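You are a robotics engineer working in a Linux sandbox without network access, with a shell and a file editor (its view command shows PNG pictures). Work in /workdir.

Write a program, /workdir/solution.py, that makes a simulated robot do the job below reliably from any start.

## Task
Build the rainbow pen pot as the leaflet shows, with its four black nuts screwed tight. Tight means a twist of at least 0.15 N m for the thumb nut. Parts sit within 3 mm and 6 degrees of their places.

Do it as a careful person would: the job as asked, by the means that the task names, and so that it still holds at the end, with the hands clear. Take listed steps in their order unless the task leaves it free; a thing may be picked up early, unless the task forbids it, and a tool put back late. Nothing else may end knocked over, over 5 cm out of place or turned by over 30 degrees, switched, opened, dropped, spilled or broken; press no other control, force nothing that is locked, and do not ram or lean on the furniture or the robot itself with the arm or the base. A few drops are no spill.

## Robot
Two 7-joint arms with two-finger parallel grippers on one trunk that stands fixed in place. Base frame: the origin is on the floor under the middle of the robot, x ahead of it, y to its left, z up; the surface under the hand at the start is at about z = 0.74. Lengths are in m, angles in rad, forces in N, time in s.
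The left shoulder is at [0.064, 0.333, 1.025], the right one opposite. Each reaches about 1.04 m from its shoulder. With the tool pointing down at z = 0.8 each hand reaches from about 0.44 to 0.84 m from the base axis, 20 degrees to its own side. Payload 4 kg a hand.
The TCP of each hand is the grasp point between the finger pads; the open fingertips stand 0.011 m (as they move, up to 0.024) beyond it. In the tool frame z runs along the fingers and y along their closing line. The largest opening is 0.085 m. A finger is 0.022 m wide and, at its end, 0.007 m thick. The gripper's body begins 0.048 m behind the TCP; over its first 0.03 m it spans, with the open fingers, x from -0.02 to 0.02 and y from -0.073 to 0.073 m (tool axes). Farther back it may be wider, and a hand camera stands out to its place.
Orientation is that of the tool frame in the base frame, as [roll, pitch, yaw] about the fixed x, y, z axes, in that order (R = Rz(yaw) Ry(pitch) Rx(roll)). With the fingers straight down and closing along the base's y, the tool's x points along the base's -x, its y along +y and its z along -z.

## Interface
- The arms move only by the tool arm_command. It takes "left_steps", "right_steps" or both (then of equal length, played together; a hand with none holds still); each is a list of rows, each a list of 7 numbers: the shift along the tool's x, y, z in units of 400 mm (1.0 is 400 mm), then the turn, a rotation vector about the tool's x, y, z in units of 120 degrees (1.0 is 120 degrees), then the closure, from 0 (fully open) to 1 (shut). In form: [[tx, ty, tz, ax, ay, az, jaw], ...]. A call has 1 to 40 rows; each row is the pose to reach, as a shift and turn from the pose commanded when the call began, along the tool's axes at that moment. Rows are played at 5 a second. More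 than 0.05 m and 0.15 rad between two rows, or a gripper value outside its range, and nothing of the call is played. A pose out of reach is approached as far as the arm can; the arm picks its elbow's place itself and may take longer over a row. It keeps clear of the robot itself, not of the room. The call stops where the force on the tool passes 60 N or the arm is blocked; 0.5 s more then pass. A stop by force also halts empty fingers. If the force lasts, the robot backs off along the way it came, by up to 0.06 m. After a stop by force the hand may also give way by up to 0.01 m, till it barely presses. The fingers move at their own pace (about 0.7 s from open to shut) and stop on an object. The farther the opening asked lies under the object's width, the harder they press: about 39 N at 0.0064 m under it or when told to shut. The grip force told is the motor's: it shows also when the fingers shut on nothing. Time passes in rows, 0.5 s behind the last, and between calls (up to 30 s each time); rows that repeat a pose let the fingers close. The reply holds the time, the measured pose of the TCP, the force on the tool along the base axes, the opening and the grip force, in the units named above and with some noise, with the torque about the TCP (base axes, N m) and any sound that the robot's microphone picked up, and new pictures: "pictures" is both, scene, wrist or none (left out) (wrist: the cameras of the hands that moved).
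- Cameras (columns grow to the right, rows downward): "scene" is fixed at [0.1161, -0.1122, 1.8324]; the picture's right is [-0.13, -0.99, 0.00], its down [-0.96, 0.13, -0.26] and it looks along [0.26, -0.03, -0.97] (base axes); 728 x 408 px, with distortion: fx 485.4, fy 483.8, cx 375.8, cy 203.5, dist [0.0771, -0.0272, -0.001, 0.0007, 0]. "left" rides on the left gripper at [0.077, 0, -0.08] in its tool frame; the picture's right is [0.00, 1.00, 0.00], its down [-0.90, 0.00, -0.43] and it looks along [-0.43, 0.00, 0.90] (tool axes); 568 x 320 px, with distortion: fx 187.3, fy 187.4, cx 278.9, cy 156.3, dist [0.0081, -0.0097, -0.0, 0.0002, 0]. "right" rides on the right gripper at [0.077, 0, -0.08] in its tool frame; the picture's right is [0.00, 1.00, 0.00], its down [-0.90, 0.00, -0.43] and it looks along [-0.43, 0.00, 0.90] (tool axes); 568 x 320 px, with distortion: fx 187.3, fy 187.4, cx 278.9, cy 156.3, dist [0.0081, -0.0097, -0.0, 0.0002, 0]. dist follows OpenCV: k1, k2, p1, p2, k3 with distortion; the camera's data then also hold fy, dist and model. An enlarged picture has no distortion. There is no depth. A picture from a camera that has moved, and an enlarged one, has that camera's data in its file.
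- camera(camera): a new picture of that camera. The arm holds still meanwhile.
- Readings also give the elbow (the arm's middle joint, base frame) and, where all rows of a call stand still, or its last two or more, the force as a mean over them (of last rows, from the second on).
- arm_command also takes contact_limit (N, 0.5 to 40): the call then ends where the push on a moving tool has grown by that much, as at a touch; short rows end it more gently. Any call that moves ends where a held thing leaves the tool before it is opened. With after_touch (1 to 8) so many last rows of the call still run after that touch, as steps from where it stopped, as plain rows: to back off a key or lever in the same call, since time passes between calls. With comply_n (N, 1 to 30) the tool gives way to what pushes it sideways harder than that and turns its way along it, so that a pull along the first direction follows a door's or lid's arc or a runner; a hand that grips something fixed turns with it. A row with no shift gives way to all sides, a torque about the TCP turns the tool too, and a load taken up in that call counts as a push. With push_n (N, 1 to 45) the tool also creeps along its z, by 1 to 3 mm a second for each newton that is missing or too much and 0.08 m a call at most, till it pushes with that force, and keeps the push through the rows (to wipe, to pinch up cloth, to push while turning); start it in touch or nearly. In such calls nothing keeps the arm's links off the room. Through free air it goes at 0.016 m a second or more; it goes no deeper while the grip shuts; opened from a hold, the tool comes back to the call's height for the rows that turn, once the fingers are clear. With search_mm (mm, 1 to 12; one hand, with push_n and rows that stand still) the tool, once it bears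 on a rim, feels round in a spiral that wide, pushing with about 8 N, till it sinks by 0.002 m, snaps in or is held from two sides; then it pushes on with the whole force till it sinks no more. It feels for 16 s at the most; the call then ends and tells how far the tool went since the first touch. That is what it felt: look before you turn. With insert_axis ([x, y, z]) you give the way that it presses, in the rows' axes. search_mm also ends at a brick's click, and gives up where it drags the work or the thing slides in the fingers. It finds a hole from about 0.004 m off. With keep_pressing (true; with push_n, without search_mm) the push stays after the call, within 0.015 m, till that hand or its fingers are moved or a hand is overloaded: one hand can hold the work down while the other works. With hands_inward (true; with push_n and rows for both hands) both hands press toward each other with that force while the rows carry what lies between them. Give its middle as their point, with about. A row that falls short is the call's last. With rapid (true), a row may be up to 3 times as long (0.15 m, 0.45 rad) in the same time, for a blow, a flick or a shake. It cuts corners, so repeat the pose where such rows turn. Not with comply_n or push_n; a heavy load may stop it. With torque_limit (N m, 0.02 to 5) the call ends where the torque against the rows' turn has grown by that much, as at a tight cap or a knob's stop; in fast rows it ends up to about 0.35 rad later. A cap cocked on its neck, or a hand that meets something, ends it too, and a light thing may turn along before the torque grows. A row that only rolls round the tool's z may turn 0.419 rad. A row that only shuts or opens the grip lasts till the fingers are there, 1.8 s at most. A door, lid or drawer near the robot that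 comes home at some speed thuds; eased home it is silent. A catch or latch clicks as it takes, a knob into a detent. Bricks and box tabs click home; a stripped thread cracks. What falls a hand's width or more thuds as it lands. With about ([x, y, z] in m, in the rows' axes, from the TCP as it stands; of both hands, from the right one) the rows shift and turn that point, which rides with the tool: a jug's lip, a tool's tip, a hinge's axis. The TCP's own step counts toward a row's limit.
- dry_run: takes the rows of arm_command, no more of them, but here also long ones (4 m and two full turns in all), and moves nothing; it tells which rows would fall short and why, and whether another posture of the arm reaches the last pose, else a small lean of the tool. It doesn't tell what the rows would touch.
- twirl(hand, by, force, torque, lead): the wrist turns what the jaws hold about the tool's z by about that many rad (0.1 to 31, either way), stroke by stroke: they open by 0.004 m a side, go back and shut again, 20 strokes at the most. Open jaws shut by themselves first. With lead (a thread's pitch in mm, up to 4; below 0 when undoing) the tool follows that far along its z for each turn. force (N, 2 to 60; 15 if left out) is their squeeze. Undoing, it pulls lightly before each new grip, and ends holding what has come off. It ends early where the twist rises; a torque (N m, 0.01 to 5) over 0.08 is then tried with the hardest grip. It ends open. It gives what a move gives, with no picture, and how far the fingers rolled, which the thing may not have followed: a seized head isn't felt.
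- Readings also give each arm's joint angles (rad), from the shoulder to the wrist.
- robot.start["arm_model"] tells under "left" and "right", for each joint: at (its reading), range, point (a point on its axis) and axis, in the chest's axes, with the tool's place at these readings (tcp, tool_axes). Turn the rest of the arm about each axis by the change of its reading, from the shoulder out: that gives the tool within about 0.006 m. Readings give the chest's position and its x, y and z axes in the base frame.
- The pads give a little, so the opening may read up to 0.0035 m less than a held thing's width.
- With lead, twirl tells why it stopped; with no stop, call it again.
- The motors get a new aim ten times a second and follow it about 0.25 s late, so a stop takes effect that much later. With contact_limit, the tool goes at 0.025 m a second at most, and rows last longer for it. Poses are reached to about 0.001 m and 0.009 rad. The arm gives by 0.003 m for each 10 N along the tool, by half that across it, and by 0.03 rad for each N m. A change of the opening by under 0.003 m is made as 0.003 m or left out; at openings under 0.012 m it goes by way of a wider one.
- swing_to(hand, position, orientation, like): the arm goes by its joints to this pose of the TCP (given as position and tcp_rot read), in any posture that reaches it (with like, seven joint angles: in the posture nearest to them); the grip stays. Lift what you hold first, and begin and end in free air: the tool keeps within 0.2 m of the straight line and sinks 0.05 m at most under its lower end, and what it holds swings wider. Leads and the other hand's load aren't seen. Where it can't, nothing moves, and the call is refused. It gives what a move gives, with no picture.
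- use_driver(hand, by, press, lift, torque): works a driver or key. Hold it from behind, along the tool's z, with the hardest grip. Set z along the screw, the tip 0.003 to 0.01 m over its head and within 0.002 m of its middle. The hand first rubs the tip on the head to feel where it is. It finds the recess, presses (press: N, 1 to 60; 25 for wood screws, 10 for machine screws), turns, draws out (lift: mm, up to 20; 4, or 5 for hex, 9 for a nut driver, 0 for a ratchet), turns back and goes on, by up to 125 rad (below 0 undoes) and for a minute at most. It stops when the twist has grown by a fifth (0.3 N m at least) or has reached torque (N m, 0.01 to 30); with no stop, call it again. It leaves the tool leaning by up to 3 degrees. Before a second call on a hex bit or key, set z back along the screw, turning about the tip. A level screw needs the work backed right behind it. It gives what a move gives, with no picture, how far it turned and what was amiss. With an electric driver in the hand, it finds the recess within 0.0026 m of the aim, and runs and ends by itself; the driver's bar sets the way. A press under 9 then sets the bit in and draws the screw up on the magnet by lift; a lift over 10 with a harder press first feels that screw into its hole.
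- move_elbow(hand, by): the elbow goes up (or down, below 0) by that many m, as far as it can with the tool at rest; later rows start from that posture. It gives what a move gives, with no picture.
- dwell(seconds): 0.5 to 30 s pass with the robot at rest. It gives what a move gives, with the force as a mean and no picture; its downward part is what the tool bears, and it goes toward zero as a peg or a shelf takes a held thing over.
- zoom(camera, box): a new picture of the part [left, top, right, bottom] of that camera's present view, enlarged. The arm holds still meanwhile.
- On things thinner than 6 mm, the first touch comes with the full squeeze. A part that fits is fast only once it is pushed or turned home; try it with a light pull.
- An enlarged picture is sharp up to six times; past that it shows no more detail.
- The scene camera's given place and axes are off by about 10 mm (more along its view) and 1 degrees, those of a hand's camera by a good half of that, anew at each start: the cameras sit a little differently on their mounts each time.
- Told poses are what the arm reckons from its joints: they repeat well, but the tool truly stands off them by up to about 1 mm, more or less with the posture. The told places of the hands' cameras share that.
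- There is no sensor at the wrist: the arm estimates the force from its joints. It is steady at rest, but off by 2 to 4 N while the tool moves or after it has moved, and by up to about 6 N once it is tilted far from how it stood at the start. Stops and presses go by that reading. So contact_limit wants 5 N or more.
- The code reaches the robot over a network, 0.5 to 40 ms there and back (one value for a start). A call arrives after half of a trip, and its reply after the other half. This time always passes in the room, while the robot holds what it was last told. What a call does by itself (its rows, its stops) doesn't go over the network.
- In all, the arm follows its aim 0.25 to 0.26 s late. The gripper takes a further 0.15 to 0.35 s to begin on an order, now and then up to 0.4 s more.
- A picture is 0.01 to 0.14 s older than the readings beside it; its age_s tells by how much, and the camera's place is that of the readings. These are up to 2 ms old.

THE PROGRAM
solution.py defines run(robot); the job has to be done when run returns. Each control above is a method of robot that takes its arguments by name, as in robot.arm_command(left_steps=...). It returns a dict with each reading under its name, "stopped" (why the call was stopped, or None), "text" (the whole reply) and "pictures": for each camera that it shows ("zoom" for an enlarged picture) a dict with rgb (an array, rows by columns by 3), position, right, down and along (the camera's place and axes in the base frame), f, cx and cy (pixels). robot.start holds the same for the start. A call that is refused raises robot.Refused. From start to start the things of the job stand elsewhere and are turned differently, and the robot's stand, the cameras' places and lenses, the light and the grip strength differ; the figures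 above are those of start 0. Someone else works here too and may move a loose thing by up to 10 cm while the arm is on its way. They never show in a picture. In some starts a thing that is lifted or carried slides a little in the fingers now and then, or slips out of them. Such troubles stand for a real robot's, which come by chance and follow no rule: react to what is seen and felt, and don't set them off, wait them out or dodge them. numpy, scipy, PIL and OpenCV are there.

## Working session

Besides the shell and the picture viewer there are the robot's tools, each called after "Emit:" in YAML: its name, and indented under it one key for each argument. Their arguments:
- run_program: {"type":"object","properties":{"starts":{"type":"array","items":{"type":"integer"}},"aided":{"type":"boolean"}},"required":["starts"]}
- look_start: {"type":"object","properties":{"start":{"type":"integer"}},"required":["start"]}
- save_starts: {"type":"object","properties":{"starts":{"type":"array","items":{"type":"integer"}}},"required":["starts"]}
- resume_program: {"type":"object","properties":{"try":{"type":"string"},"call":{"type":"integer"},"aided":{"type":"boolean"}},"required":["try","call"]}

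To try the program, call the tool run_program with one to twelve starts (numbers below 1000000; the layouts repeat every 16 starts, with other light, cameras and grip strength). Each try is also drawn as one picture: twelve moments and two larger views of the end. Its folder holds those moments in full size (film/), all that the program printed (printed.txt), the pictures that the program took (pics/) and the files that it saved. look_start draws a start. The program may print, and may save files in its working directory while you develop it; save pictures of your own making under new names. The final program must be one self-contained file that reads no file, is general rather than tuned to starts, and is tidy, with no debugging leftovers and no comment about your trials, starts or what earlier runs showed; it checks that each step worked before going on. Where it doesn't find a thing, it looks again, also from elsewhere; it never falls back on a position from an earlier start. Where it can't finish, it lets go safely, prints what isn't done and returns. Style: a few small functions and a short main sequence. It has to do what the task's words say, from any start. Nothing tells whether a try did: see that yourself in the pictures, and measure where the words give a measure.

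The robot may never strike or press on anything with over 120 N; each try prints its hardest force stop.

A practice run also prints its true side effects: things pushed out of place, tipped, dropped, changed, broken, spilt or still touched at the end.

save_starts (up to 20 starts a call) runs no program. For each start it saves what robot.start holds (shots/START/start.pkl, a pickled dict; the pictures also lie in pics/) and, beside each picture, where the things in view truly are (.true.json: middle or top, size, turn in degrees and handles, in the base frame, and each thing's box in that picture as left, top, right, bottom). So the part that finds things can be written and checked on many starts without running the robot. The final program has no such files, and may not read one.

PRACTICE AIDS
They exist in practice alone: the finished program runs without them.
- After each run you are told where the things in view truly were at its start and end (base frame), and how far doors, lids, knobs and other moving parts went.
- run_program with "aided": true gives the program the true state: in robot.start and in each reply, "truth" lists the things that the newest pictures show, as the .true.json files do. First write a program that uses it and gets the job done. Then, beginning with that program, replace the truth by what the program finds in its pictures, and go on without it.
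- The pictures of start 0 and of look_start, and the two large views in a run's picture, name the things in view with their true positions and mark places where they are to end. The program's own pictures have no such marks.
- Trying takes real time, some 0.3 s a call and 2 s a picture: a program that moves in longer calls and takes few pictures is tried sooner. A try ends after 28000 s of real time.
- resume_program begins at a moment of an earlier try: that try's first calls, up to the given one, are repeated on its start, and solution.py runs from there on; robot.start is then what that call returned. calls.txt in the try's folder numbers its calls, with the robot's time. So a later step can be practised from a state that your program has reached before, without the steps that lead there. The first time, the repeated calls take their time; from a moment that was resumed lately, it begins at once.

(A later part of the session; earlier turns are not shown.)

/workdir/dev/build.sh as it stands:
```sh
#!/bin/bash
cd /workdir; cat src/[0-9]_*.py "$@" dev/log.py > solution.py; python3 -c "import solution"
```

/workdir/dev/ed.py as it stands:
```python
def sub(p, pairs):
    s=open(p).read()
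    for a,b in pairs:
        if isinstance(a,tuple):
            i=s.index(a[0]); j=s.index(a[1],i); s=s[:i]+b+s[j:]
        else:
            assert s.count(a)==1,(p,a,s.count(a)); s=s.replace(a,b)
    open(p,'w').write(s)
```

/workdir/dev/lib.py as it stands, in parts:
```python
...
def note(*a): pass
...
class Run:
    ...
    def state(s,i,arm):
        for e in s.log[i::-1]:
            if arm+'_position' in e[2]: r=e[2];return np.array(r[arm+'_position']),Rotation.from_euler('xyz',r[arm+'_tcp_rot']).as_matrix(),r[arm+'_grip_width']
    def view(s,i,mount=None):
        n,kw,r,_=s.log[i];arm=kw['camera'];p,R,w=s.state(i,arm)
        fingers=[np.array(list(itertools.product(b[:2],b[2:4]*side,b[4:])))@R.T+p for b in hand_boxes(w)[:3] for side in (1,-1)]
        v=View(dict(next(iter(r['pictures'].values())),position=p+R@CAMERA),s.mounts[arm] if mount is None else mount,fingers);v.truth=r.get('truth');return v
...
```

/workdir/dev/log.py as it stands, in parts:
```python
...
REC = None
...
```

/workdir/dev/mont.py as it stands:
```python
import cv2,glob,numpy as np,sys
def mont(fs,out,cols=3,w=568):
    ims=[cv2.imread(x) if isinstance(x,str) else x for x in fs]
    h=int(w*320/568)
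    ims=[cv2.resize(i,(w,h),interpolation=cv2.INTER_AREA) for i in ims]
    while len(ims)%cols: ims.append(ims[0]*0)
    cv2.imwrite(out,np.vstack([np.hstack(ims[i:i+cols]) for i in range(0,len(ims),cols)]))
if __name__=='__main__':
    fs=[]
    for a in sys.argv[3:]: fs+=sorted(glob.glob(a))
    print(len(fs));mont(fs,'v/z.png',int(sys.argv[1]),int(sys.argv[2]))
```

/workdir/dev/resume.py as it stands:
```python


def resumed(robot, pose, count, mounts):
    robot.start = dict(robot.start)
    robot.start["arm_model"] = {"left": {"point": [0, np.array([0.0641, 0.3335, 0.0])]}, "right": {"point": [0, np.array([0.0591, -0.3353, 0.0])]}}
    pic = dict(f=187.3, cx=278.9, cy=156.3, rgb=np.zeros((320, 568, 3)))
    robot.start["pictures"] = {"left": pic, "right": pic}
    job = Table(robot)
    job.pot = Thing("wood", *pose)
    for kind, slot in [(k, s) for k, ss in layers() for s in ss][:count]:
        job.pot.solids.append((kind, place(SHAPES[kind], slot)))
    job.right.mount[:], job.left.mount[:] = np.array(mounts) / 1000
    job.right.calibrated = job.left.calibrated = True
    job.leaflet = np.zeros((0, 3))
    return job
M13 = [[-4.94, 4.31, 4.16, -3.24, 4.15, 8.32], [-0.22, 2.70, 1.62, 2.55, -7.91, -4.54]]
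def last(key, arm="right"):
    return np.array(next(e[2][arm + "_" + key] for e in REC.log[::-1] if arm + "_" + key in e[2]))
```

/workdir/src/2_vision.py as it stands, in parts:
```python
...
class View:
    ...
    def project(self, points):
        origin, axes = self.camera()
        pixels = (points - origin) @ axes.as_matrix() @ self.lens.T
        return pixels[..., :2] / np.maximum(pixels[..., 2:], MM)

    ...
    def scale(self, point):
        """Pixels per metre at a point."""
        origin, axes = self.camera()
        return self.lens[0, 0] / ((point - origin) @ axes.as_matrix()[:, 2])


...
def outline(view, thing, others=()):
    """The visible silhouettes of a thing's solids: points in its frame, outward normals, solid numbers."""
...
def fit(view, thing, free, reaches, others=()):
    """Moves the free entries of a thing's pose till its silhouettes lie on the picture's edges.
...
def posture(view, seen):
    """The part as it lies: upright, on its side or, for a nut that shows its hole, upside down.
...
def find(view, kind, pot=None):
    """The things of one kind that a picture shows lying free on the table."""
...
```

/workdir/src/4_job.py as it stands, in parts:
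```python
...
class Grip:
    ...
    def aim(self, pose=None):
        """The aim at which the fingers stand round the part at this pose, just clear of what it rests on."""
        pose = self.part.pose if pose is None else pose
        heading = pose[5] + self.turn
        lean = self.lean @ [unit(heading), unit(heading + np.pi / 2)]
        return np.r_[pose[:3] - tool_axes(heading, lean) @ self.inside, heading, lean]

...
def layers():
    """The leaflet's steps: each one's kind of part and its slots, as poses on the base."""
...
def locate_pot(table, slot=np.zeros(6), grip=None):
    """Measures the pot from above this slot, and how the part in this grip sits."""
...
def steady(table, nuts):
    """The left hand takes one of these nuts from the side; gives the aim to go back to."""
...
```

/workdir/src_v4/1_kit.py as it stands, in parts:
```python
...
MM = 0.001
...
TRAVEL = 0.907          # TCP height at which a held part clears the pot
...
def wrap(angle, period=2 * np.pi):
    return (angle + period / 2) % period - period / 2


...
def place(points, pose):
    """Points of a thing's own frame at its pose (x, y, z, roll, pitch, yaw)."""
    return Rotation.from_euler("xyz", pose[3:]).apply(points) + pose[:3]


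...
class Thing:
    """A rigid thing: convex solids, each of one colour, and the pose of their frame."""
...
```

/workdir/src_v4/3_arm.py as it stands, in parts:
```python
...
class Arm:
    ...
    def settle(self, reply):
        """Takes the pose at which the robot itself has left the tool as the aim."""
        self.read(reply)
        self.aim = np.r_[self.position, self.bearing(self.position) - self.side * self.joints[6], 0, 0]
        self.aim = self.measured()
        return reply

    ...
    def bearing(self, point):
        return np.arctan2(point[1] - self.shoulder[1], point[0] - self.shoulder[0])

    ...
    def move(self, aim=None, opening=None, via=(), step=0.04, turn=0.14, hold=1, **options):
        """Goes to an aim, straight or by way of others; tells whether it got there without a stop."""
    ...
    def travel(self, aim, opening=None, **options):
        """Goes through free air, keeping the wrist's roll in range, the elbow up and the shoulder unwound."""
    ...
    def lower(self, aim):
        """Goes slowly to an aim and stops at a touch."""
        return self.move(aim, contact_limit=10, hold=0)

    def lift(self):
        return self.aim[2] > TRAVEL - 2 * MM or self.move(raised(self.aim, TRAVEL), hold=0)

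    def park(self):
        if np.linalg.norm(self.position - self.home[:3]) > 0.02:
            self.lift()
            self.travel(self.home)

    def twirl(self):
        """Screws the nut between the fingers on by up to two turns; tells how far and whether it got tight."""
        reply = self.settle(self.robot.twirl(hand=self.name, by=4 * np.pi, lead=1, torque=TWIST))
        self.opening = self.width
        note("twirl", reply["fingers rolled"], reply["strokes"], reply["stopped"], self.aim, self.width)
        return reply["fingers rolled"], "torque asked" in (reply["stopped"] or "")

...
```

```bash
cd /workdir && python3 - <<'E'
import sys; sys.path.insert(0,'/workdir/dev')
from lib import *
r=Run('024_start116');ims=[]
for i in (553,574,576,579,582,596,599,613,615,724,768,770):
    v=r.view(i);c=[t for t in find(v,'nut')]
    if not c: continue
    t=min(c,key=lambda t:np.linalg.norm(v.project(t.pose[:3])-[284,160]));t=posture(v,t)
    k=6;im=cv2.resize(np.clip(v.rgb[:,:,::-1]**.5*255,0,255).astype('u1'),None,fx=k,fy=k,interpolation=cv2.INTER_CUBIC)
    P,N,_=outline(v,t)
    for u in v.project(place(P,t.pose)): cv2.circle(im,tuple(((u+.5)*k-.5).round().astype(int).tolist()),1,(0,255,0),-1)
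    u=(v.project(t.pose[:3])*k).astype(int);h=int(v.scale(t.pose[:3])*k*0.02)
    ims.append(cv2.resize(cv2.copyMakeBorder(im,h,h,h,h,0)[u[1]:u[1]+2*h,u[0]:u[0]+2*h],(280,280)))
ims+= [ims[0]*0]*(-len(ims)%4)
cv2.imwrite('v/z.png',np.vstack([np.hstack(ims[i:i+4]) for i in range(0,len(ims),4)]))
E
```

```text
(no output)
```

View /workdir/v/z.png

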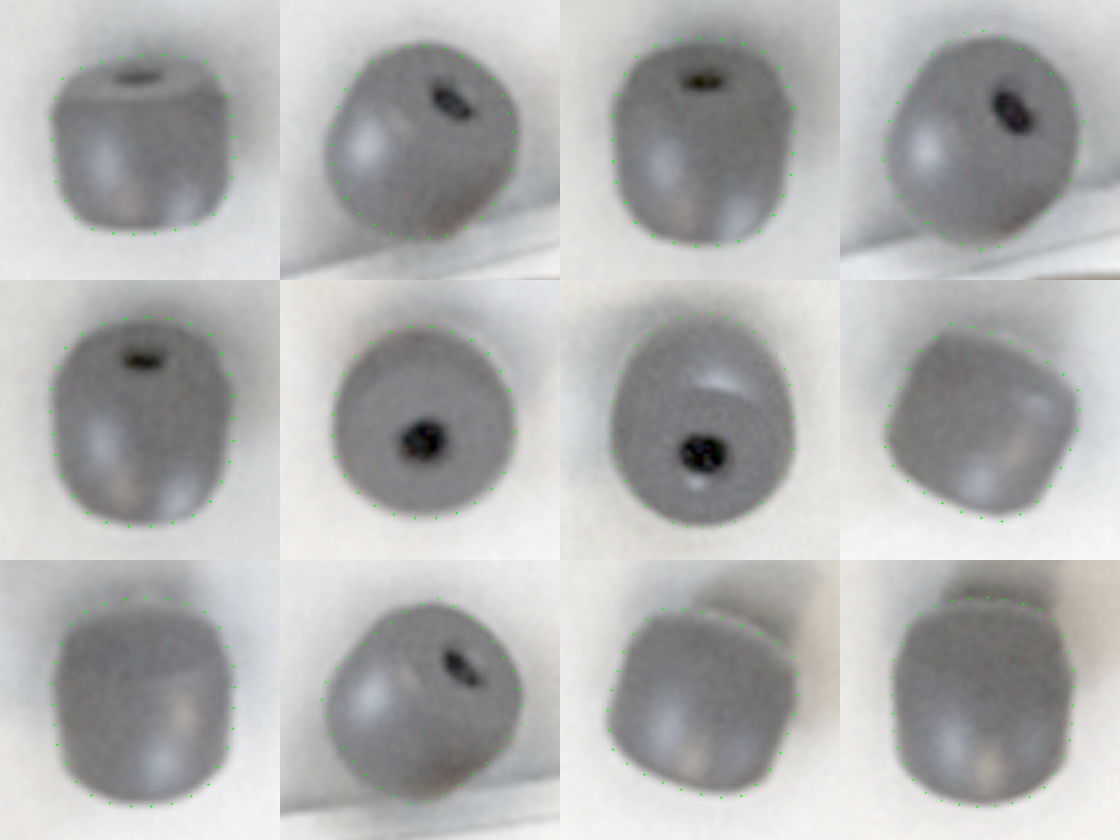

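```bash
cd /workdir && cat > dev/nb2.py <<'E'
import sys; sys.path.insert(0,'/workdir/dev')
from lib import *
from multiprocessing import Pool
def one(d):
    r=Run(d[5:]);out=[];pots=[]
    for t,i,k in r.kept:
        tr=r.log[i][2].get('truth') or []
        if t=='held' and k['held'][0]!='nut':
            v=r.view(i,k['mount']);q=Thing(k['held'][0],0,0,0);q.pose=k['held'][1].copy();fit(v,q,q.flat,[4*MM,2*MM,MM])
            p,R,_=r.state(i,'right');c=[np.array(o['centre']) for o in tr if 'centre' in o and 'base' not in o['name']]
            if c:
                e=(q.pose[:3]-min(c,key=lambda c:np.linalg.norm(c-q.pose[:3])))@R*1000
                if abs(e).max()<4: out.append(('held_'+('bead' if q.round else 'stick'),e[0],e[1]))
        if t=='pot' and k['held']:
            v=r.view(i,k['mount']);P=Thing('wood',0,0,0);P.pose=k['pot'][0].copy();P.solids=k['pot'][1];q=Thing(k['held'][0],0,0,0);q.pose=k['held'][1].copy()
            fit(v,P,P.flat,[5*MM,2*MM,MM],[q]);p,R,_=r.state(i,'right');c=[np.array(o['centre']) for o in tr if 'base' in o['name']]
            if c:
                e=(P.pose[:3]-c[0])@R*1000
                if abs(e[:2]).max()<4: out.append(('pot_'+q.kind,e[0],e[1]))
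    return out
if __name__=='__main__':
    al={}
    for d,o in zip(ds:=sorted(glob.glob('runs/025*')),Pool(2).imap(one,ds)):
        base=np.mean([x[1:] for x in o if x[0]=='held_stick'],0)
        print(d[5:],base.round(1),' '.join('%s %.1f'%(k,np.mean([x[1] for x in o if x[0]==k])-base[0]) for k in sorted({x[0] for x in o}) if k!='held_stick'))
        for x in o: al.setdefault(x[0],[]).append(np.array(x[1:])-base)
    for k,v in al.items(): print(k,len(v),np.mean(v,0).round(2),np.std(v,0).round(2))
E
python3 dev/nb2.py
```

```text
025_start125 [-2.1  0.5] held_bead -0.8 pot_bead 0.7 pot_blue -0.8 pot_green 1.0 pot_nut 0.7 pot_orange 0.5 pot_purple -0.1 pot_red 0.3 pot_yellow -0.7
025_start126 [-1.2  0.8] held_bead -0.6 pot_bead 0.9 pot_blue 0.7 pot_green -0.2 pot_nut 0.5 pot_orange -0.1 pot_purple -0.1 pot_red 0.4 pot_yellow 0.7
025_start127 [-2.9  1.2] held_bead -0.0 pot_bead 1.8 pot_blue 1.2 pot_green 1.6 pot_nut 2.1 pot_orange 1.8 pot_purple 2.0 pot_red 1.9 pot_yellow 2.1
025_start128 [-0.7  0.7] held_bead -0.2 pot_bead 0.5 pot_blue -0.1 pot_green 0.7 pot_nut -0.1 pot_orange 0.9 pot_purple 1.1 pot_red 0.3 pot_yellow -0.4
025_start129 [-1.3  0.7] held_bead -0.0 pot_bead 0.1 pot_blue 0.7 pot_green 0.1 pot_nut 0.0 pot_orange 0.5 pot_purple 0.2 pot_red 0.3 pot_yellow 0.3
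025_start130 [-1.5  0.7] held_bead -0.6 pot_bead 0.7 pot_blue 0.7 pot_green -0.1 pot_nut 0.9 pot_orange 0.4 pot_purple -0.1 pot_red 0.4 pot_yellow 0.6
025_start131 [-1.1  1.2] held_bead -0.3 pot_bead 0.3 pot_blue 0.3 pot_green 0.8 pot_nut 0.4 pot_orange 0.7 pot_purple 0.7 pot_red 0.5 pot_yellow 0.9
025_start132 [-1.5  1.4] held_bead -0.2 pot_bead 0.7 pot_blue 0.3 pot_green -0.5 pot_nut 0.3 pot_orange 0.3 pot_purple 0.2 pot_red 0.9 pot_yellow 0.6
025_start133 [-1.5  1.2] held_bead -0.3 pot_bead 0.8 pot_blue 0.9 pot_green -0.2 pot_nut 0.6 pot_orange 0.2 pot_purple 0.7 pot_red 1.1 pot_yellow 0.8
025_start134 [-2.2  0.3] held_bead 0.3 pot_bead 1.4 pot_blue 0.8 pot_green 0.9 pot_nut 1.2 pot_orange 0.9 pot_purple 0.7 pot_red 1.7 pot_yellow 1.3
025_start135 [-0.7  2.1] held_bead -1.0 pot_bead 0.4 pot_blue 0.8 pot_green -0.8 pot_nut 0.8 pot_orange -0.1 pot_purple -1.2 pot_red 1.1 pot_yellow 0.9
025_start136 [-1.9 -0.2] held_bead -0.5 pot_bead 1.0 pot_blue 0.6 pot_green 0.4 pot_nut 0.5 pot_orange 1.1 pot_purple -0.2 pot_red 0.4 pot_yellow 0.4
held_stick 134 [-0.  0.] [0.46 0.34]
pot_red 24 [ 0.77 -0.05] [0.6  0.54]
pot_orange 24 [ 0.6  -0.22] [0.58 0.55]
pot_yellow 24 [0.62 0.05] [0.76 0.56]
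held_bead 48 [-0.35  0.15] [0.48 0.32]
pot_bead 48 [ 0.76 -0.1 ] [0.64 0.72]
pot_green 24 [ 0.31 -0.06] [0.73 0.59]
pot_blue 24 [0.5  0.01] [0.53 0.71]
pot_purple 24 [ 0.31 -0.21] [0.79 0.72]
pot_nut 48 [ 0.68 -0.16] [0.67 0.76]
```

```bash
cd /workdir && cat > dev/nb3.py <<'E'
import sys; sys.path.insert(0,'/workdir/dev')
from lib import *
from multiprocessing import Pool
def one(d):
    r=Run(d[5:]);out=[]
    for t,i,k in r.kept:
        if t=='held':
            v=r.view(i,k['mount']);q=Thing(k['held'][0],0,0,0);q.pose=k['held'][1].copy();fit(v,q,q.flat,[4*MM,2*MM,MM])
            p,R,_=r.state(i,'right');e=(q.pose[:3]-k['held'][1][:3])@R*1000
            out.append((q.kind if q.round else 'stick',e[0],e[1]))
    return out
if __name__=='__main__':
    for d,o in zip(ds:=sorted(glob.glob('runs/025*')),Pool(2).imap(one,ds)):
        print(d[5:],' '.join('%s %.1f(%.1f) y%.1f'%(k,np.median(a:=[x[1] for x in o if x[0]==k]),np.std(a),np.median([x[2] for x in o if x[0]==k])) for k in ('stick','bead','nut')))
E
python3 dev/nb3.py
```

```text
025_start125 stick -0.5(0.3) y0.5 bead -1.0(0.5) y0.5 nut -0.0(0.1) y0.2
025_start126 stick -0.6(0.3) y1.0 bead -0.9(0.4) y1.2 nut -0.1(0.1) y0.9
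025_start127 stick -1.9(0.7) y1.1 bead -1.4(0.3) y1.1 nut -0.5(0.2) y1.1
025_start128 stick -0.2(0.2) y1.0 bead -0.9(0.5) y0.8 nut -0.1(0.2) y0.4
025_start129 stick -0.4(0.2) y0.8 bead -0.5(0.1) y0.8 nut 0.4(0.1) y0.5
025_start130 stick -0.5(0.4) y1.2 bead -0.9(0.3) y0.9 nut 0.0(0.2) y0.4
025_start131 stick -0.3(0.2) y0.8 bead -0.7(0.2) y1.4 nut 0.5(0.3) y1.0
025_start132 stick -0.2(0.2) y1.4 bead -0.3(0.2) y1.0 nut 0.6(0.3) y1.5
025_start133 stick -0.3(0.2) y1.3 bead -1.0(0.2) y1.8 nut -0.0(0.5) y1.3
025_start134 stick -1.1(0.4) y0.5 bead -0.7(0.1) y1.2 nut 0.2(0.2) y0.9
025_start135 stick -0.5(0.3) y1.7 bead -1.0(0.3) y1.8 nut -0.3(0.4) y1.4
025_start136 stick -0.5(0.3) y0.0 bead -1.0(0.1) y0.3 nut 0.0(0.3) y0.1
```

```bash
cd /workdir
grep -E "mount|^\[48[0-9]" runs/025_start133/notes.txt | dev/f 150; sed -n 484,489p runs/025_start133/calls.txt; python3 - <<'E'
import sys; sys.path.insert(0,'/workdir/dev')
from lib import *
r=Run('025_start133')
print([(i,k['pot'][0][[0,1,5]].round(4).tolist(),len(k['pot'][1])) for t,i,k in r.kept if t in('pot','new') and 480<i<492], r.log[486][3], r.log[485][3],[ (m*1000).round(2).tolist() for m in r.mounts.values()])
E
```

```text
[11] mount left [-0.747, -1.873, -3.064, 3.487, -2.764, -4.412] True
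[30] mount right [-0.385, -1.451, 1.126, -8.021, -2.427, -4.688] True
[480] same [0.0, 0.0, 0.0] 0.416
[480] pot [0.385, -1.989, 2.087] 0.900
[482] down 0 [-0.089, 0.179, 1.396]
[483] twirl 9.599 4 None [0.306, -0.107, 0.876, -0.168, 0.001, -0.003] 0.038
[486] new nut 0.571 0.886
[488] pot [0.431, -0.110, -0.707] 0.892
484 996.0 s arm_command
485 996.7 s arm_command
486 996.8 s zoom
487 998.7 s arm_command
488 998.7 s zoom
489 1001.1 s arm_command
[(486, [0.3494, -0.1529, 0.0057], 29), (488, [0.3481, -0.1518, -0.0017], 29)] run/add/shows_new_part/look add/release/lift/move [[-0.75, -1.87, -3.06, 3.49, -2.76, -4.41], [-0.39, -1.45, 1.13, -8.02, -2.43, -4.69]]
```

```bash
cd /workdir && cat > dev/q4.py <<'E'
def meas():
    d=REC.log[-1][2]
    return np.r_[d['right_moment'][2], d.get('left_mean force',[9,9,9])[:2], d.get('right_mean force',[9,9,9])]
def tighten(arm, nut):
    arm.travel(np.r_[nut[:2], TRAVEL, 0.3, 0, 0])
    start=np.r_[nut[:2], nut[2] + 14 * MM, 0.3, 0, 0]; end=start.copy(); end[3]=arm.bearing(nut)-2.8
    arm.lower(start); total=0; extra=0
    for n in range(14):
        arm.move(opening=0); w=arm.width; a=meas()
        arm.move(end, turn=0.4, hold=3); b=meas(); p=arm.position-start[:3]; q=arm.joints[6]
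        total+=start[3]-end[3]
        if abs(b[1]-a[1])>1.2:
            extra+=1; arm.robot.dwell(seconds=2); b2=meas()
        else: b2=b
        arm.move(opening=36*MM, hold=3); c=meas()
        note("stroke %.1f w%.1f q7 %.2f"%(total,w*1000,q), (p*1000).round(1), 'closed',(a-c).round(2)[:3], 'turned',(b-c).round(2), 'later',(b2-c).round(2)[:3])
        if extra>=3: break
        arm.move(start, turn=0.4, hold=0)
    arm.lift()
def run(robot):
    table = resumed(robot, (0.3494,-0.1529,0.0057), 20, [[-0.75, -1.87, -3.06, 3.49, -2.76, -4.41], [-0.39, -1.45, 1.13, -8.02, -2.43, -4.69]])
    left,right=table.left,table.right
    left.park()
    locate_pot(table)
    nuts = [place(slot[:3], table.pot.pose) for slot in dict(layers())["nut"]]
    on_right = {number for number in range(4) if nuts[number][1] < table.pot.pose[1] + 5 * MM}
    right.travel(np.r_[nuts[min(on_right)][:2], TRAVEL, 0.3, 0, 0], opening=36 * MM)
    back = steady(table, [nut for number, nut in enumerate(nuts) if number not in on_right])
    left.move(opening=29*MM); note('fork',left.width,left.position,np.array(nuts))
    for number in sorted(on_right): tighten(right, nuts[number])
    left.move(opening=44 * MM); left.move(back); left.park()
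    locate_pot(table)
    right.park()
E
dev/build.sh dev/q4.py dev/resume.py
```

```text
(no output)
```

Emit:
resume_program:
  try: "025_start133"
  call: 486
  aided: true

```text
start 133: the program ran to its end; ended at 1266 s after 133 calls; force stops 0; side effects: none; picture: runs/026_start133/film.png
truly, at the start (base frame, m): pot base middle [0.351, -0.155, 0.798], turned -177.0 degrees; drilled stick middle [0.445, -0.382, 0.746], turned 17.0 degrees; drilled stick middle [0.547, 0.239, 0.746], turned -112.0 degrees; drilled stick middle [0.456, -0.229, 0.746], turned -93.0 degrees; drilled stick middle [0.285, -0.012, 0.746], turned 82.0 degrees; drilled stick middle [0.419, -0.318, 0.746], turned 7.0 degrees; drilled stick middle [0.565, -0.311, 0.746], turned -177.0 degrees; barrel bead middle [0.29, 0.238, 0.748], turned 135.0 degrees; barrel bead middle [0.557, -0.032, 0.748], turned -169.0 degrees; barrel bead middle [0.466, 0.133, 0.748], turned 103.0 degrees; barrel bead middle [0.577, 0.033, 0.748], turned -17.0 degrees; drilled stick middle [0.488, 0.047, 0.746], turned 4.0 degrees; drilled stick middle [0.358, 0.132, 0.746], turned -60.0 degrees; drilled stick middle [0.499, -0.061, 0.746], turned -95.0 degrees; drilled stick middle [0.429, 0.275, 0.746], turned 162.0 degrees; drilled stick middle [0.695, -0.478, 0.746], turned -36.0 degrees
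truly, at the end (base frame, m): pot base middle [0.378, -0.138, 0.798], turned -159.0 degrees; drilled stick middle [0.393, -0.178, 0.764], turned 21.0 degrees; drilled stick middle [0.363, -0.098, 0.764], turned -159.0 degrees; drilled stick middle [0.418, -0.123, 0.776], turned -69.0 degrees; drilled stick middle [0.338, -0.153, 0.776], turned 111.0 degrees; drilled stick middle [0.363, -0.099, 0.788], turned 21.0 degrees; drilled stick middle [0.394, -0.178, 0.788], turned -159.0 degrees; barrel bead middle [0.323, -0.114, 0.802], turned 98.0 degrees; barrel bead middle [0.433, -0.163, 0.802], turned -83.0 degrees; barrel bead middle [0.403, -0.084, 0.802], turned -18.0 degrees; barrel bead middle [0.354, -0.194, 0.802], turned 8.0 degrees; drilled stick middle [0.418, -0.123, 0.816], turned 111.0 degrees; drilled stick middle [0.338, -0.154, 0.816], turned -69.0 degrees; drilled stick middle [0.363, -0.099, 0.828], turned -159.0 degrees; drilled stick middle [0.394, -0.178, 0.828], turned -159.0 degrees; drilled stick middle [0.338, -0.153, 0.84], turned 111.0 degrees
wall 594 cpu 7
```

```bash
cd /workdir; cat runs/026_start133/notes.txt | cut -c1-200
```

```text
[2 998s] pot [2.3443, 1.7812, -6.7514] 0.8373
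[4 1000s] pot [-0.1827, -0.1464, -1.8531] 0.8006
[9 1015s] steady [0.0189, 0.0052, 0.05, 0.0265, 0.0262, 0.1091] [0.3974, -0.0982, 0.8657, -1.8326, -0.3365, -1.2557] 0.0256 [0.017, 1.077, -0.457, 1.862, -1.358, 0.93, 2.817]
[10 1016s] fork 0.0295 [0.3963, -0.0978, 0.865] [[0.3947, -0.1084, 0.8598], [0.3944, -0.1944, 0.8598], [0.3084, -0.1941, 0.8598], [0.3087, -0.1081, 0.8598]]
[15 1025s] stroke 2.7 w25.6 q7 -1.61 [0.7, 0.5, 0.0] closed [-0.11, -0.92, -0.32] turned [0.1, -0.16, -0.35, 0.09, 0.87, 0.97] later [0.1, -0.16, -0.35]
[20 1036s] stroke 5.4 w26.0 q7 -1.76 [0.4, -0.0, 0.3] closed [-0.15, 1.96, 0.15] turned [-0.02, 0.11, -0.09, 1.04, -1.14, 0.38] later [-0.01, -0.02, -0.01]
[24 1045s] stroke 8.1 w26.0 q7 -1.76 [0.3, 0.3, 0.3] closed [0.23, 1.24, 0.05] turned [-0.02, 0.23, -0.04, 0.3, 0.26, 0.36] later [-0.02, 0.23, -0.04]
[28 1053s] stroke 10.8 w26.0 q7 -1.76 [0.5, 0.4, 0.2] closed [0.2, 0.2, -1.1] turned [-0.02, 0.06, 0.05, 0.06, 0.06, 0.34] later [-0.02, 0.06, 0.05]
[32 1061s] stroke 13.5 w25.6 q7 -1.76 [0.7, 0.1, 0.4] closed [0.2, 0.23, -0.22] turned [0.01, 0.06, -0.14, -0.66, 0.21, 0.7] later [0.01, 0.06, -0.14]
[36 1070s] stroke 16.2 w25.2 q7 -1.75 [0.4, -0.0, 0.0] closed [0.17, -0.59, 0.78] turned [0.02, -0.17, 0.06, -0.11, 0.46, 0.84] later [0.02, -0.17, 0.06]
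[40 1078s] stroke 18.9 w25.6 q7 -1.75 [0.2, 0.3, 0.3] closed [-0.02, -0.57, 0.19] turned [0.11, -0.18, -0.1, 0.28, 0.01, 0.38] later [0.11, -0.18, -0.1]
[44 1086s] stroke 21.6 w25.6 q7 -1.76 [0.4, 0.2, -0.2] closed [-0.36, -0.45, -1.7] turned [-0.07, 0.07, -0.22, 0.85, 0.59, -0.08] later [-0.07, 0.07, -0.22]
[48 1095s] stroke 24.3 w26.0 q7 -1.76 [0.3, 0.5, 0.1] closed [-0.07, -0.29, -0.2] turned [0.02, -0.44, 0.04, -0.04, 0.19, 0.41] later [0.02, -0.44, 0.04]
[53 1106s] stroke 27.0 w26.0 q7 -1.76 [-0.3, 1.8, 1.2] closed [0.02, -0.92, 0.42] turned [0.11, 0.67, -1.21, -3.67, 0.77, 1.42] later [0.06, 0.67, -1.14]
[56 1112s] STOP run/run/tighten/move stopped in row 10 (right hand): the held thing left the tool; the commanded pose is now the measured one
[58 1117s] stroke 29.7 w25.6 q7 -1.76 [0.5, 0.4, 0.0] closed [-0.03, 2.29, 1.81] turned [0.02, 0.22, 0.04, -1.3, 0.49, 0.78] later [0.0, -0.02, 0.01]
[64 1128s] STOP run/run/tighten/move stopped in row 3 (right hand): the held thing left the tool; the commanded pose is now the measured one
[66 1132s] stroke 2.6 w0.0 q7 -0.33 [0.1, -0.4, 0.0] closed [0.08, 0.17, 0.02] turned [-0.08, 5.54, 9.21, 8.44, 9.94, 9.4] later [-0.1, 0.0, 0.02]
[70 1139s] stroke 5.2 w0.0 q7 -1.72 [-0.2, -0.2, 0.2] closed [0.03, -0.12, 0.0] turned [-0.02, -0.27, -0.02, 0.71, 0.48, 0.62] later [-0.02, -0.27, -0.02]
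[74 1148s] stroke 7.8 w0.0 q7 -2.01 [0.3, 0.5, 0.3] closed [0.03, -0.2, -0.68] turned [0.01, 0.02, -0.05, -0.07, 0.02, 0.3] later [0.01, 0.02, -0.05]
[78 1157s] stroke 10.3 w0.0 q7 -2.15 [0.3, 0.5, 0.5] closed [0.23, 0.26, -0.14] turned [0.0, 0.03, -0.01, -0.04, -0.04, -0.03] later [0.0, 0.03, -0.01]
[82 1166s] stroke 12.9 w0.0 q7 -2.15 [-0.3, -0.1, 0.4] closed [0.01, -0.02, -0.68] turned [0.0, 0.01, 0.01, -0.16, -0.32, 0.08] later [0.0, 0.01, 0.01]
[86 1174s] stroke 15.5 w0.0 q7 -2.15 [0.3, 0.2, 0.4] closed [-0.16, -0.29, 0.02] turned [0.0, 0.0, -0.03, 0.08, 0.02, 0.13] later [0.0, 0.0, -0.03]
[90 1183s] stroke 18.1 w0.0 q7 -2.15 [0.3, -0.4, 1.0] closed [0.29, 0.08, 0.0] turned [0.0, 0.01, -0.03, 0.05, 0.12, 0.09] later [0.0, 0.01, -0.03]
[94 1192s] stroke 20.7 w0.0 q7 -2.14 [-0.2, 0.0, 0.1] closed [0.13, -0.01, -0.05] turned [0.01, -0.01, -0.02, 0.11, 0.11, 0.25] later [0.01, -0.01, -0.02]
[98 1200s] stroke 23.3 w0.0 q7 -2.14 [0.2, 0.1, -0.0] closed [-0.2, 0.0, 0.0] turned [-0.01, 0.02, -0.01, -0.18, -0.08, -0.19] later [-0.01, 0.02, -0.01]
[102 1209s] stroke 25.8 w0.0 q7 -2.14 [0.5, 0.0, 0.4] closed [0.13, 0.34, -0.32] turned [0.0, 0.01, -0.01, 0.18, 0.07, -0.14] later [0.0, 0.01, -0.01]
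[106 1218s] stroke 28.4 w0.0 q7 -2.13 [0.1, 0.2, 1.0] closed [-0.19, -0.2, 0.06] turned [-0.01, 0.02, -0.04, -0.04, -0.04, 0.13] later [-0.01, 0.02, -0.04]
[110 1226s] stroke 31.0 w0.0 q7 -2.14 [-0.2, 0.0, 1.0] closed [0.38, 0.0, -0.05] turned [0.0, 0.02, -0.02, -0.13, 0.07, 0.18] later [0.0, 0.02, -0.02]
[114 1235s] stroke 33.6 w0.0 q7 -2.13 [0.3, -0.1, -0.1] closed [-0.05, 0.18, -0.06] turned [0.0, 0.01, 0.0, 0.13, -0.04, -0.18] later [0.0, 0.01, 0.0]
[118 1244s] stroke 36.2 w0.0 q7 -2.13 [-0.2, 0.2, -0.0] closed [-0.06, 0.0, 0.02] turned [0.0, 0.02, -0.03, -0.06, 0.04, -0.04] later [0.0, 0.02, -0.03]
[127 1258s] pot [-1.8793, 0.2715, -15.4496] 0.0363
[128 1258s] SEARCH [28.1207, 10.2715, 384.5504]
[130 1261s] pot [0.7503, 2.8265, -11.9601] 0.8801
[132 1262s] pot [0.3129, -0.1507, -2.2573] 0.878
```

```bash
cd /workdir
python3 - <<'E'
import sys; sys.path.insert(0,'dev')
from ed import sub
sub('dev/q4.py',[(("def tighten(","def run("),'''def tighten(arm, nut, held):
    arm.travel(np.r_[nut[:2], TRAVEL, 0.3, 0, 0])
    at=lambda h: np.r_[nut[:2], nut[2] + 14 * MM, h, 0, 0]
    arm.lower(at(0.3)); total=0; extra=0
    while total<23.9:
        by=min(24-total,0.3-(arm.bearing(nut)-2.8))
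        arm.move(at(0.3),turn=0.4,hold=0); arm.move(opening=0); arm.move(at(0.3-by), turn=0.4, hold=0); arm.move(opening=36*MM); total+=by
    mid=np.arctan2(*(nut-held)[1::-1]); mid=wrap(mid+0.8,np.pi)-0.8; note('mid',mid)
    for n in range(9):
        arm.move(at(mid+0.45),turn=0.4,hold=0); arm.move(opening=0,hold=3); a=meas(); out=[]
        for s in np.arange(1,7)*0.15:
            arm.move(at(mid+0.45-s),turn=0.4,hold=3); out.append(meas())
        total+=0.9; w=arm.width
        arm.robot.dwell(seconds=2); b=meas()
        arm.move(opening=36*MM, hold=4); c=meas(); out=np.array([a]+out+[b])-c
        note("stroke %.1f w%.1f"%(total,w*1000),'Mz',out[:,0].round(2),'Lx',out[:,1].round(1),'Ly',out[:,2].round(1))
        extra+=abs(out[-3:,0]).mean()>0.1
        if extra>=3: break
    arm.lift()
'''),("    left.move(opening=29*MM); note('fork',left.width,left.position,np.array(nuts))\n","    held=min(nuts,key=lambda n:np.linalg.norm(n-left.position))\n"),("tighten(right, nuts[number])","tighten(right, nuts[number], held)")])
E
dev/build.sh dev/q4.py dev/resume.py
```

```text
(no output)
```

Emit:
resume_program:
  try: "025_start133"
  call: 486
  aided: true

```text
start 133: the program ran to its end; ended at 1352 s after 211 calls; force stops 0; side effects: none; picture: runs/027_start133/film.png
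truly, at the start (base frame, m): pot base middle [0.351, -0.155, 0.798], turned -177.0 degrees; drilled stick middle [0.445, -0.382, 0.746], turned 17.0 degrees; drilled stick middle [0.547, 0.239, 0.746], turned -112.0 degrees; drilled stick middle [0.456, -0.229, 0.746], turned -93.0 degrees; drilled stick middle [0.285, -0.012, 0.746], turned 82.0 degrees; drilled stick middle [0.419, -0.318, 0.746], turned 7.0 degrees; drilled stick middle [0.565, -0.311, 0.746], turned -177.0 degrees; barrel bead middle [0.29, 0.238, 0.748], turned 135.0 degrees; barrel bead middle [0.557, -0.032, 0.748], turned -169.0 degrees; barrel bead middle [0.466, 0.133, 0.748], turned 103.0 degrees; barrel bead middle [0.577, 0.033, 0.748], turned -17.0 degrees; drilled stick middle [0.488, 0.047, 0.746], turned 4.0 degrees; drilled stick middle [0.358, 0.132, 0.746], turned -60.0 degrees; drilled stick middle [0.499, -0.061, 0.746], turned -95.0 degrees; drilled stick middle [0.429, 0.275, 0.746], turned 162.0 degrees; drilled stick middle [0.695, -0.478, 0.746], turned -36.0 degrees
truly, at the end (base frame, m): pot base middle [0.351, -0.151, 0.798], turned 180.0 degrees; drilled stick middle [0.35, -0.193, 0.764], turned 0.0 degrees; drilled stick middle [0.351, -0.108, 0.764], turned 180.0 degrees; drilled stick middle [0.393, -0.151, 0.776], turned -90.0 degrees; drilled stick middle [0.308, -0.15, 0.776], turned 89.0 degrees; drilled stick middle [0.351, -0.108, 0.788], turned 0.0 degrees; drilled stick middle [0.351, -0.194, 0.788], turned 180.0 degrees; barrel bead middle [0.309, -0.108, 0.802], turned 76.0 degrees; barrel bead middle [0.393, -0.194, 0.802], turned -104.0 degrees; barrel bead middle [0.394, -0.109, 0.802], turned -40.0 degrees; barrel bead middle [0.308, -0.193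, 0.802], turned -13.0 degrees; drilled stick middle [0.394, -0.151, 0.816], turned 90.0 degrees; drilled stick middle [0.308, -0.15, 0.816], turned -90.0 degrees; drilled stick middle [0.351, -0.108, 0.828], turned 180.0 degrees; drilled stick middle [0.35, -0.193, 0.828], turned 180.0 degrees; drilled stick middle [0.308, -0.151, 0.84], turned 89.0 degrees
wall 2028 cpu 5
```

```bash
cd /workdir; cat runs/027_start133/notes.txt | cut -c1-230
```

```text
[2 998s] pot [2.2495, 1.6908, -6.7525] 0.8519
[4 1000s] pot [-0.2487, -0.0453, -1.0771] 0.7786
[9 1015s] steady [0.0188, 0.0052, 0.0502, 0.0268, 0.0262, 0.1093] [0.3972, -0.0981, 0.8657, -1.8326, -0.3365, -1.2557] 0.0256 [0.016, 1.075, -0.461, 1.864, -1.36, 0.925, 2.82]
[47 1083s] mid -1.5729
[57 1098s] stroke 24.9 w25.2 Mz [0.19, -0.07, 0.18, -0.11, 0.03, 0.16, 0.0, 0.01] Lx [0.1, 0.2, 0.2, -0.0, 0.1, -0.0, 0.0, 0.0] Ly [0.8, 0.8, 0.8, 0.7, 0.4, 0.1, 0.0, -0.0]
[67 1114s] stroke 25.8 w25.2 Mz [0.12, 0.09, 0.11, 0.07, 0.18, 0.08, 0.04, 0.04] Lx [-0.8, -1.0, -1.0, -1.0, -0.4, -0.0, 0.1, 0.1] Ly [0.3, 0.2, 0.1, 0.1, -0.0, -0.0, -0.0, -0.0]
[77 1129s] stroke 26.7 w26.0 Mz [0.3, 0.28, 0.15, 0.33, 0.44, 0.21, 0.06, 0.03] Lx [-0.3, -0.1, -0.1, -0.1, 0.1, 0.3, 0.2, 0.1] Ly [0.1, -0.1, -0.3, -0.1, 0.0, -0.1, -0.0, -0.0]
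[87 1144s] stroke 27.6 w26.0 Mz [0.05, 0.45, 0.18, 0.26, 0.22, 0.32, 0.14, 0.18] Lx [-1.3, -1.2, -1.1, -1.0, -0.6, -0.2, -0.4, -0.1] Ly [-0.3, 0.1, 0.0, 0.2, -0.4, -0.6, -0.1, 0.0]
[97 1159s] stroke 28.5 w26.0 Mz [0.05, 0.17, 0.37, 0.2, 0.51, 0.24, 0.2, 0.08] Lx [-0.9, -0.1, 0.0, -0.0, 0.1, 0.3, 0.1, 0.1] Ly [0.6, -0.4, -0.0, 0.4, 0.2, -0.7, -0.2, -0.1]
[141 1240s] mid -2.3583
[151 1255s] stroke 24.9 w25.6 Mz [-0.12, 0.15, 0.09, 0.35, 0.1, 0.11, -0.01, -0.02] Lx [-0.2, -0.2, -0.2, -0.1, -0.1, -0.0, -0.0, 0.1] Ly [0.3, 0.3, 0.2, 0.2, 0.2, 0.1, 0.1, 0.0]
[161 1271s] stroke 25.8 w26.0 Mz [0.05, 0.17, 0.27, 0.16, 0.19, 0.52, 0.09, 0.08] Lx [-0.5, -0.3, -0.3, 0.1, 0.5, 0.7, 0.4, 0.2] Ly [1.4, 1.4, 1.2, 0.7, 0.1, -0.2, -0.2, -0.2]
[171 1286s] stroke 26.7 w26.0 Mz [-0.12, -0.23, -0.05, -0.25, -0.2, 0.19, 0.01, -0.06] Lx [-0.1, 0.5, 1.1, 1.1, 0.8, 0.7, 0.3, 0.1] Ly [0.2, 0.0, -0.2, -0.1, 0.0, -0.4, -0.3, -0.1]
[181 1302s] stroke 27.6 w26.0 Mz [0.1, 0.24, 0.1, 0.06, 0.18, 0.39, 0.06, 0.05] Lx [-0.4, 0.4, 1.0, 1.0, 0.6, 0.6, 0.4, 0.2] Ly [0.4, 0.0, -0.1, 0.3, -0.1, -0.3, -0.2, -0.1]
[191 1317s] stroke 28.5 w25.6 Mz [-0.09, 0.1, 0.04, -0.02, 0.02, -0.04, 0.15, 0.02] Lx [-0.7, -0.5, -0.3, -0.3, -0.3, -0.3, 0.0, 0.2] Ly [0.6, 0.4, 0.2, 0.2, 0.3, 0.2, -0.2, -0.2]
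[201 1332s] stroke 29.4 w25.2 Mz [0.07, -0.15, -0.09, 0.24, -0.04, -0.32, 0.11, 0.04] Lx [-0.7, -0.6, -0.7, -0.2, 0.0, -0.4, -0.1, 0.2] Ly [0.8, 0.8, 0.5, -0.0, -0.3, 0.1, -0.2, -0.2]
[210 1348s] pot [1.9296, -0.4088, -0.587] 0.8826
```

```bash
cd /workdir
python3 - <<'E'
import sys; sys.path.insert(0,'dev')
from ed import sub
sub('dev/q4.py',[(("    for n in range(9):","    arm.lift()"),'''    def tw(h,**kw):
        arm.move(at(h),opening=36*MM,turn=0.4,hold=0)
        r=arm.settle(arm.robot.twirl(hand='right',**kw)); arm.opening=arm.width
        note(kw,'rolled',r['fingers rolled'],r['strokes'],(r['stopped'] or '')[:70],((arm.position-at(0)[:3])*1000).round(1),'h %.2f'%(arm.aim[3]-h))
    if FIRST:
        FIRST.pop(); tw(mid+0.3,by=4*np.pi,lead=1)
        for T in (0.1,0.15,0.15,0.2,0.2,0.25,0.25,0.3): tw(mid+0.3,by=0.6,lead=1,torque=T)
    else:
        tw(mid+0.3,by=4*np.pi,lead=1,torque=0.2)
        for T in (0.2,0.2,0.22,0.22,0.25,0.25): tw(mid+0.3,by=0.6,lead=1,torque=T)
'''),("def meas():","FIRST=[1]\ndef meas():")])
E
dev/build.sh dev/q4.py dev/resume.py
```

```text
(no output)
```

Emit:
resume_program:
  try: "025_start133"
  call: 486

```text
start 133: the program ran to its end; ended at 1412 s after 131 calls; force stops 0; side effects: none; picture: runs/028_start133/film.png
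truly, at the start (base frame, m): pot base middle [0.351, -0.155, 0.798], turned -177.0 degrees; drilled stick middle [0.445, -0.382, 0.746], turned 17.0 degrees; drilled stick middle [0.547, 0.239, 0.746], turned -112.0 degrees; drilled stick middle [0.456, -0.229, 0.746], turned -93.0 degrees; drilled stick middle [0.285, -0.012, 0.746], turned 82.0 degrees; drilled stick middle [0.419, -0.318, 0.746], turned 7.0 degrees; drilled stick middle [0.565, -0.311, 0.746], turned -177.0 degrees; barrel bead middle [0.29, 0.238, 0.748], turned 135.0 degrees; barrel bead middle [0.557, -0.032, 0.748], turned -169.0 degrees; barrel bead middle [0.466, 0.133, 0.748], turned 103.0 degrees; barrel bead middle [0.577, 0.033, 0.748], turned -17.0 degrees; drilled stick middle [0.488, 0.047, 0.746], turned 4.0 degrees; drilled stick middle [0.358, 0.132, 0.746], turned -60.0 degrees; drilled stick middle [0.499, -0.061, 0.746], turned -95.0 degrees; drilled stick middle [0.429, 0.275, 0.746], turned 162.0 degrees; drilled stick middle [0.695, -0.478, 0.746], turned -36.0 degrees
truly, at the end (base frame, m): pot base middle [0.351, -0.151, 0.798], turned 180.0 degrees; drilled stick middle [0.351, -0.194, 0.764], turned 0.0 degrees; drilled stick middle [0.352, -0.108, 0.764], turned -180.0 degrees; drilled stick middle [0.394, -0.151, 0.776], turned -90.0 degrees; drilled stick middle [0.309, -0.151, 0.776], turned 90.0 degrees; drilled stick middle [0.352, -0.108, 0.788], turned 0.0 degrees; drilled stick middle [0.352, -0.194, 0.788], turned 180.0 degrees; barrel bead middle [0.309, -0.108, 0.802], turned 76.0 degrees; barrel bead middle [0.394, -0.194, 0.802], turned -104.0 degrees; barrel bead middle [0.394, -0.109, 0.802], turned -40.0 degrees; barrel bead middle [0.309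, -0.194, 0.802], turned -13.0 degrees; drilled stick middle [0.394, -0.151, 0.816], turned 90.0 degrees; drilled stick middle [0.309, -0.151, 0.816], turned -90.0 degrees; drilled stick middle [0.351, -0.108, 0.828], turned 180.0 degrees; drilled stick middle [0.351, -0.194, 0.828], turned 180.0 degrees; drilled stick middle [0.309, -0.151, 0.84], turned 90.0 degrees
wall 2727 cpu 6
```

```bash
cd /workdir; grep -v STOP runs/028_start133/notes.txt | cut -c1-200
```

```text
[2 998s] pot [2.2495, 1.6908, -6.7525] 0.8519
[4 1000s] pot [-0.2766, -0.2033, -1.3922] 0.7965
[9 1015s] steady [0.0188, 0.0052, 0.0502, 0.0267, 0.0262, 0.1092] [0.3972, -0.0983, 0.8657, -1.8326, -0.3365, -1.2557] 0.0256 [0.019, 1.079, -0.456, 1.859, -1.358, 0.932, 2.817]
[47 1088s] mid -1.5732
[49 1114s] {'by': 12.566370614359172, 'lead': 1} rolled 2.007 4 it turns too hard, or the strokes slip, at about 0.33 N m [-0.1, -0.5, -0.4] h 0.08
[51 1127s] {'by': 0.6, 'lead': 1, 'torque': 0.1} rolled 0.0 2 the twist at the wrist rose to the torque asked for [-0.2, -0.5, -0.0] h 0.00
[53 1140s] {'by': 0.6, 'lead': 1, 'torque': 0.15} rolled 0.0 2 the twist at the wrist rose to the torque asked for [-1.0, -0.5, -0.0] h -0.01
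[55 1153s] {'by': 0.6, 'lead': 1, 'torque': 0.15} rolled 0.017 2 the twist at the wrist rose to the torque asked for [-1.1, -0.5, 0.2] h -0.01
[57 1166s] {'by': 0.6, 'lead': 1, 'torque': 0.2} rolled 0.017 2 the twist at the wrist rose to the torque asked for [-1.0, -0.3, -0.0] h -0.02
[59 1178s] {'by': 0.6, 'lead': 1, 'torque': 0.2} rolled 0.017 2 the twist at the wrist rose to the torque asked for [-0.4, -0.2, -0.2] h -0.05
[61 1193s] {'by': 0.6, 'lead': 1, 'torque': 0.25} rolled 0.332 2 the twist at the wrist rose to the torque asked for [-2.1, 0.1, -0.2] h -0.47
[63 1208s] {'by': 0.6, 'lead': 1, 'torque': 0.25} rolled 0.384 2 the twist at the wrist rose to the torque asked for [-2.4, -0.5, 0.5] h -0.46
[65 1215s] {'by': 0.6, 'lead': 1, 'torque': 0.3} rolled 0.593 1  [-1.8, -0.4, 0.2] h -0.60
[108 1293s] mid -2.3586
[110 1310s] {'by': 12.566370614359172, 'lead': 1, 'torque': 0.2} rolled 1.169 3 the twist at the wrist rose to the torque asked for [0.3, 1.0, 0.0] h -1.46
[112 1324s] {'by': 0.6, 'lead': 1, 'torque': 0.2} rolled 0.367 2 the twist at the wrist rose to the torque asked for [-0.5, 0.2, 0.2] h -0.39
[114 1338s] {'by': 0.6, 'lead': 1, 'torque': 0.2} rolled 0.017 2 the twist at the wrist rose to the torque asked for [-0.7, 0.1, -0.6] h -0.03
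[116 1352s] {'by': 0.6, 'lead': 1, 'torque': 0.22} rolled 0.262 2 the twist at the wrist rose to the torque asked for [-0.6, 0.3, 0.5] h -0.39
[118 1365s] {'by': 0.6, 'lead': 1, 'torque': 0.22} rolled 0.017 2 the twist at the wrist rose to the torque asked for [-0.7, -0.1, 0.0] h -0.04
[120 1379s] {'by': 0.6, 'lead': 1, 'torque': 0.25} rolled 0.314 2 the twist at the wrist rose to the torque asked for [-0.6, 0.5, 0.0] h -0.44
[122 1393s] {'by': 0.6, 'lead': 1, 'torque': 0.25} rolled 0.332 2 the twist at the wrist rose to the torque asked for [-0.8, 0.0, 0.3] h -0.46
[130 1408s] pot [2.4428, -0.2219, 7.183] 0.8851
```

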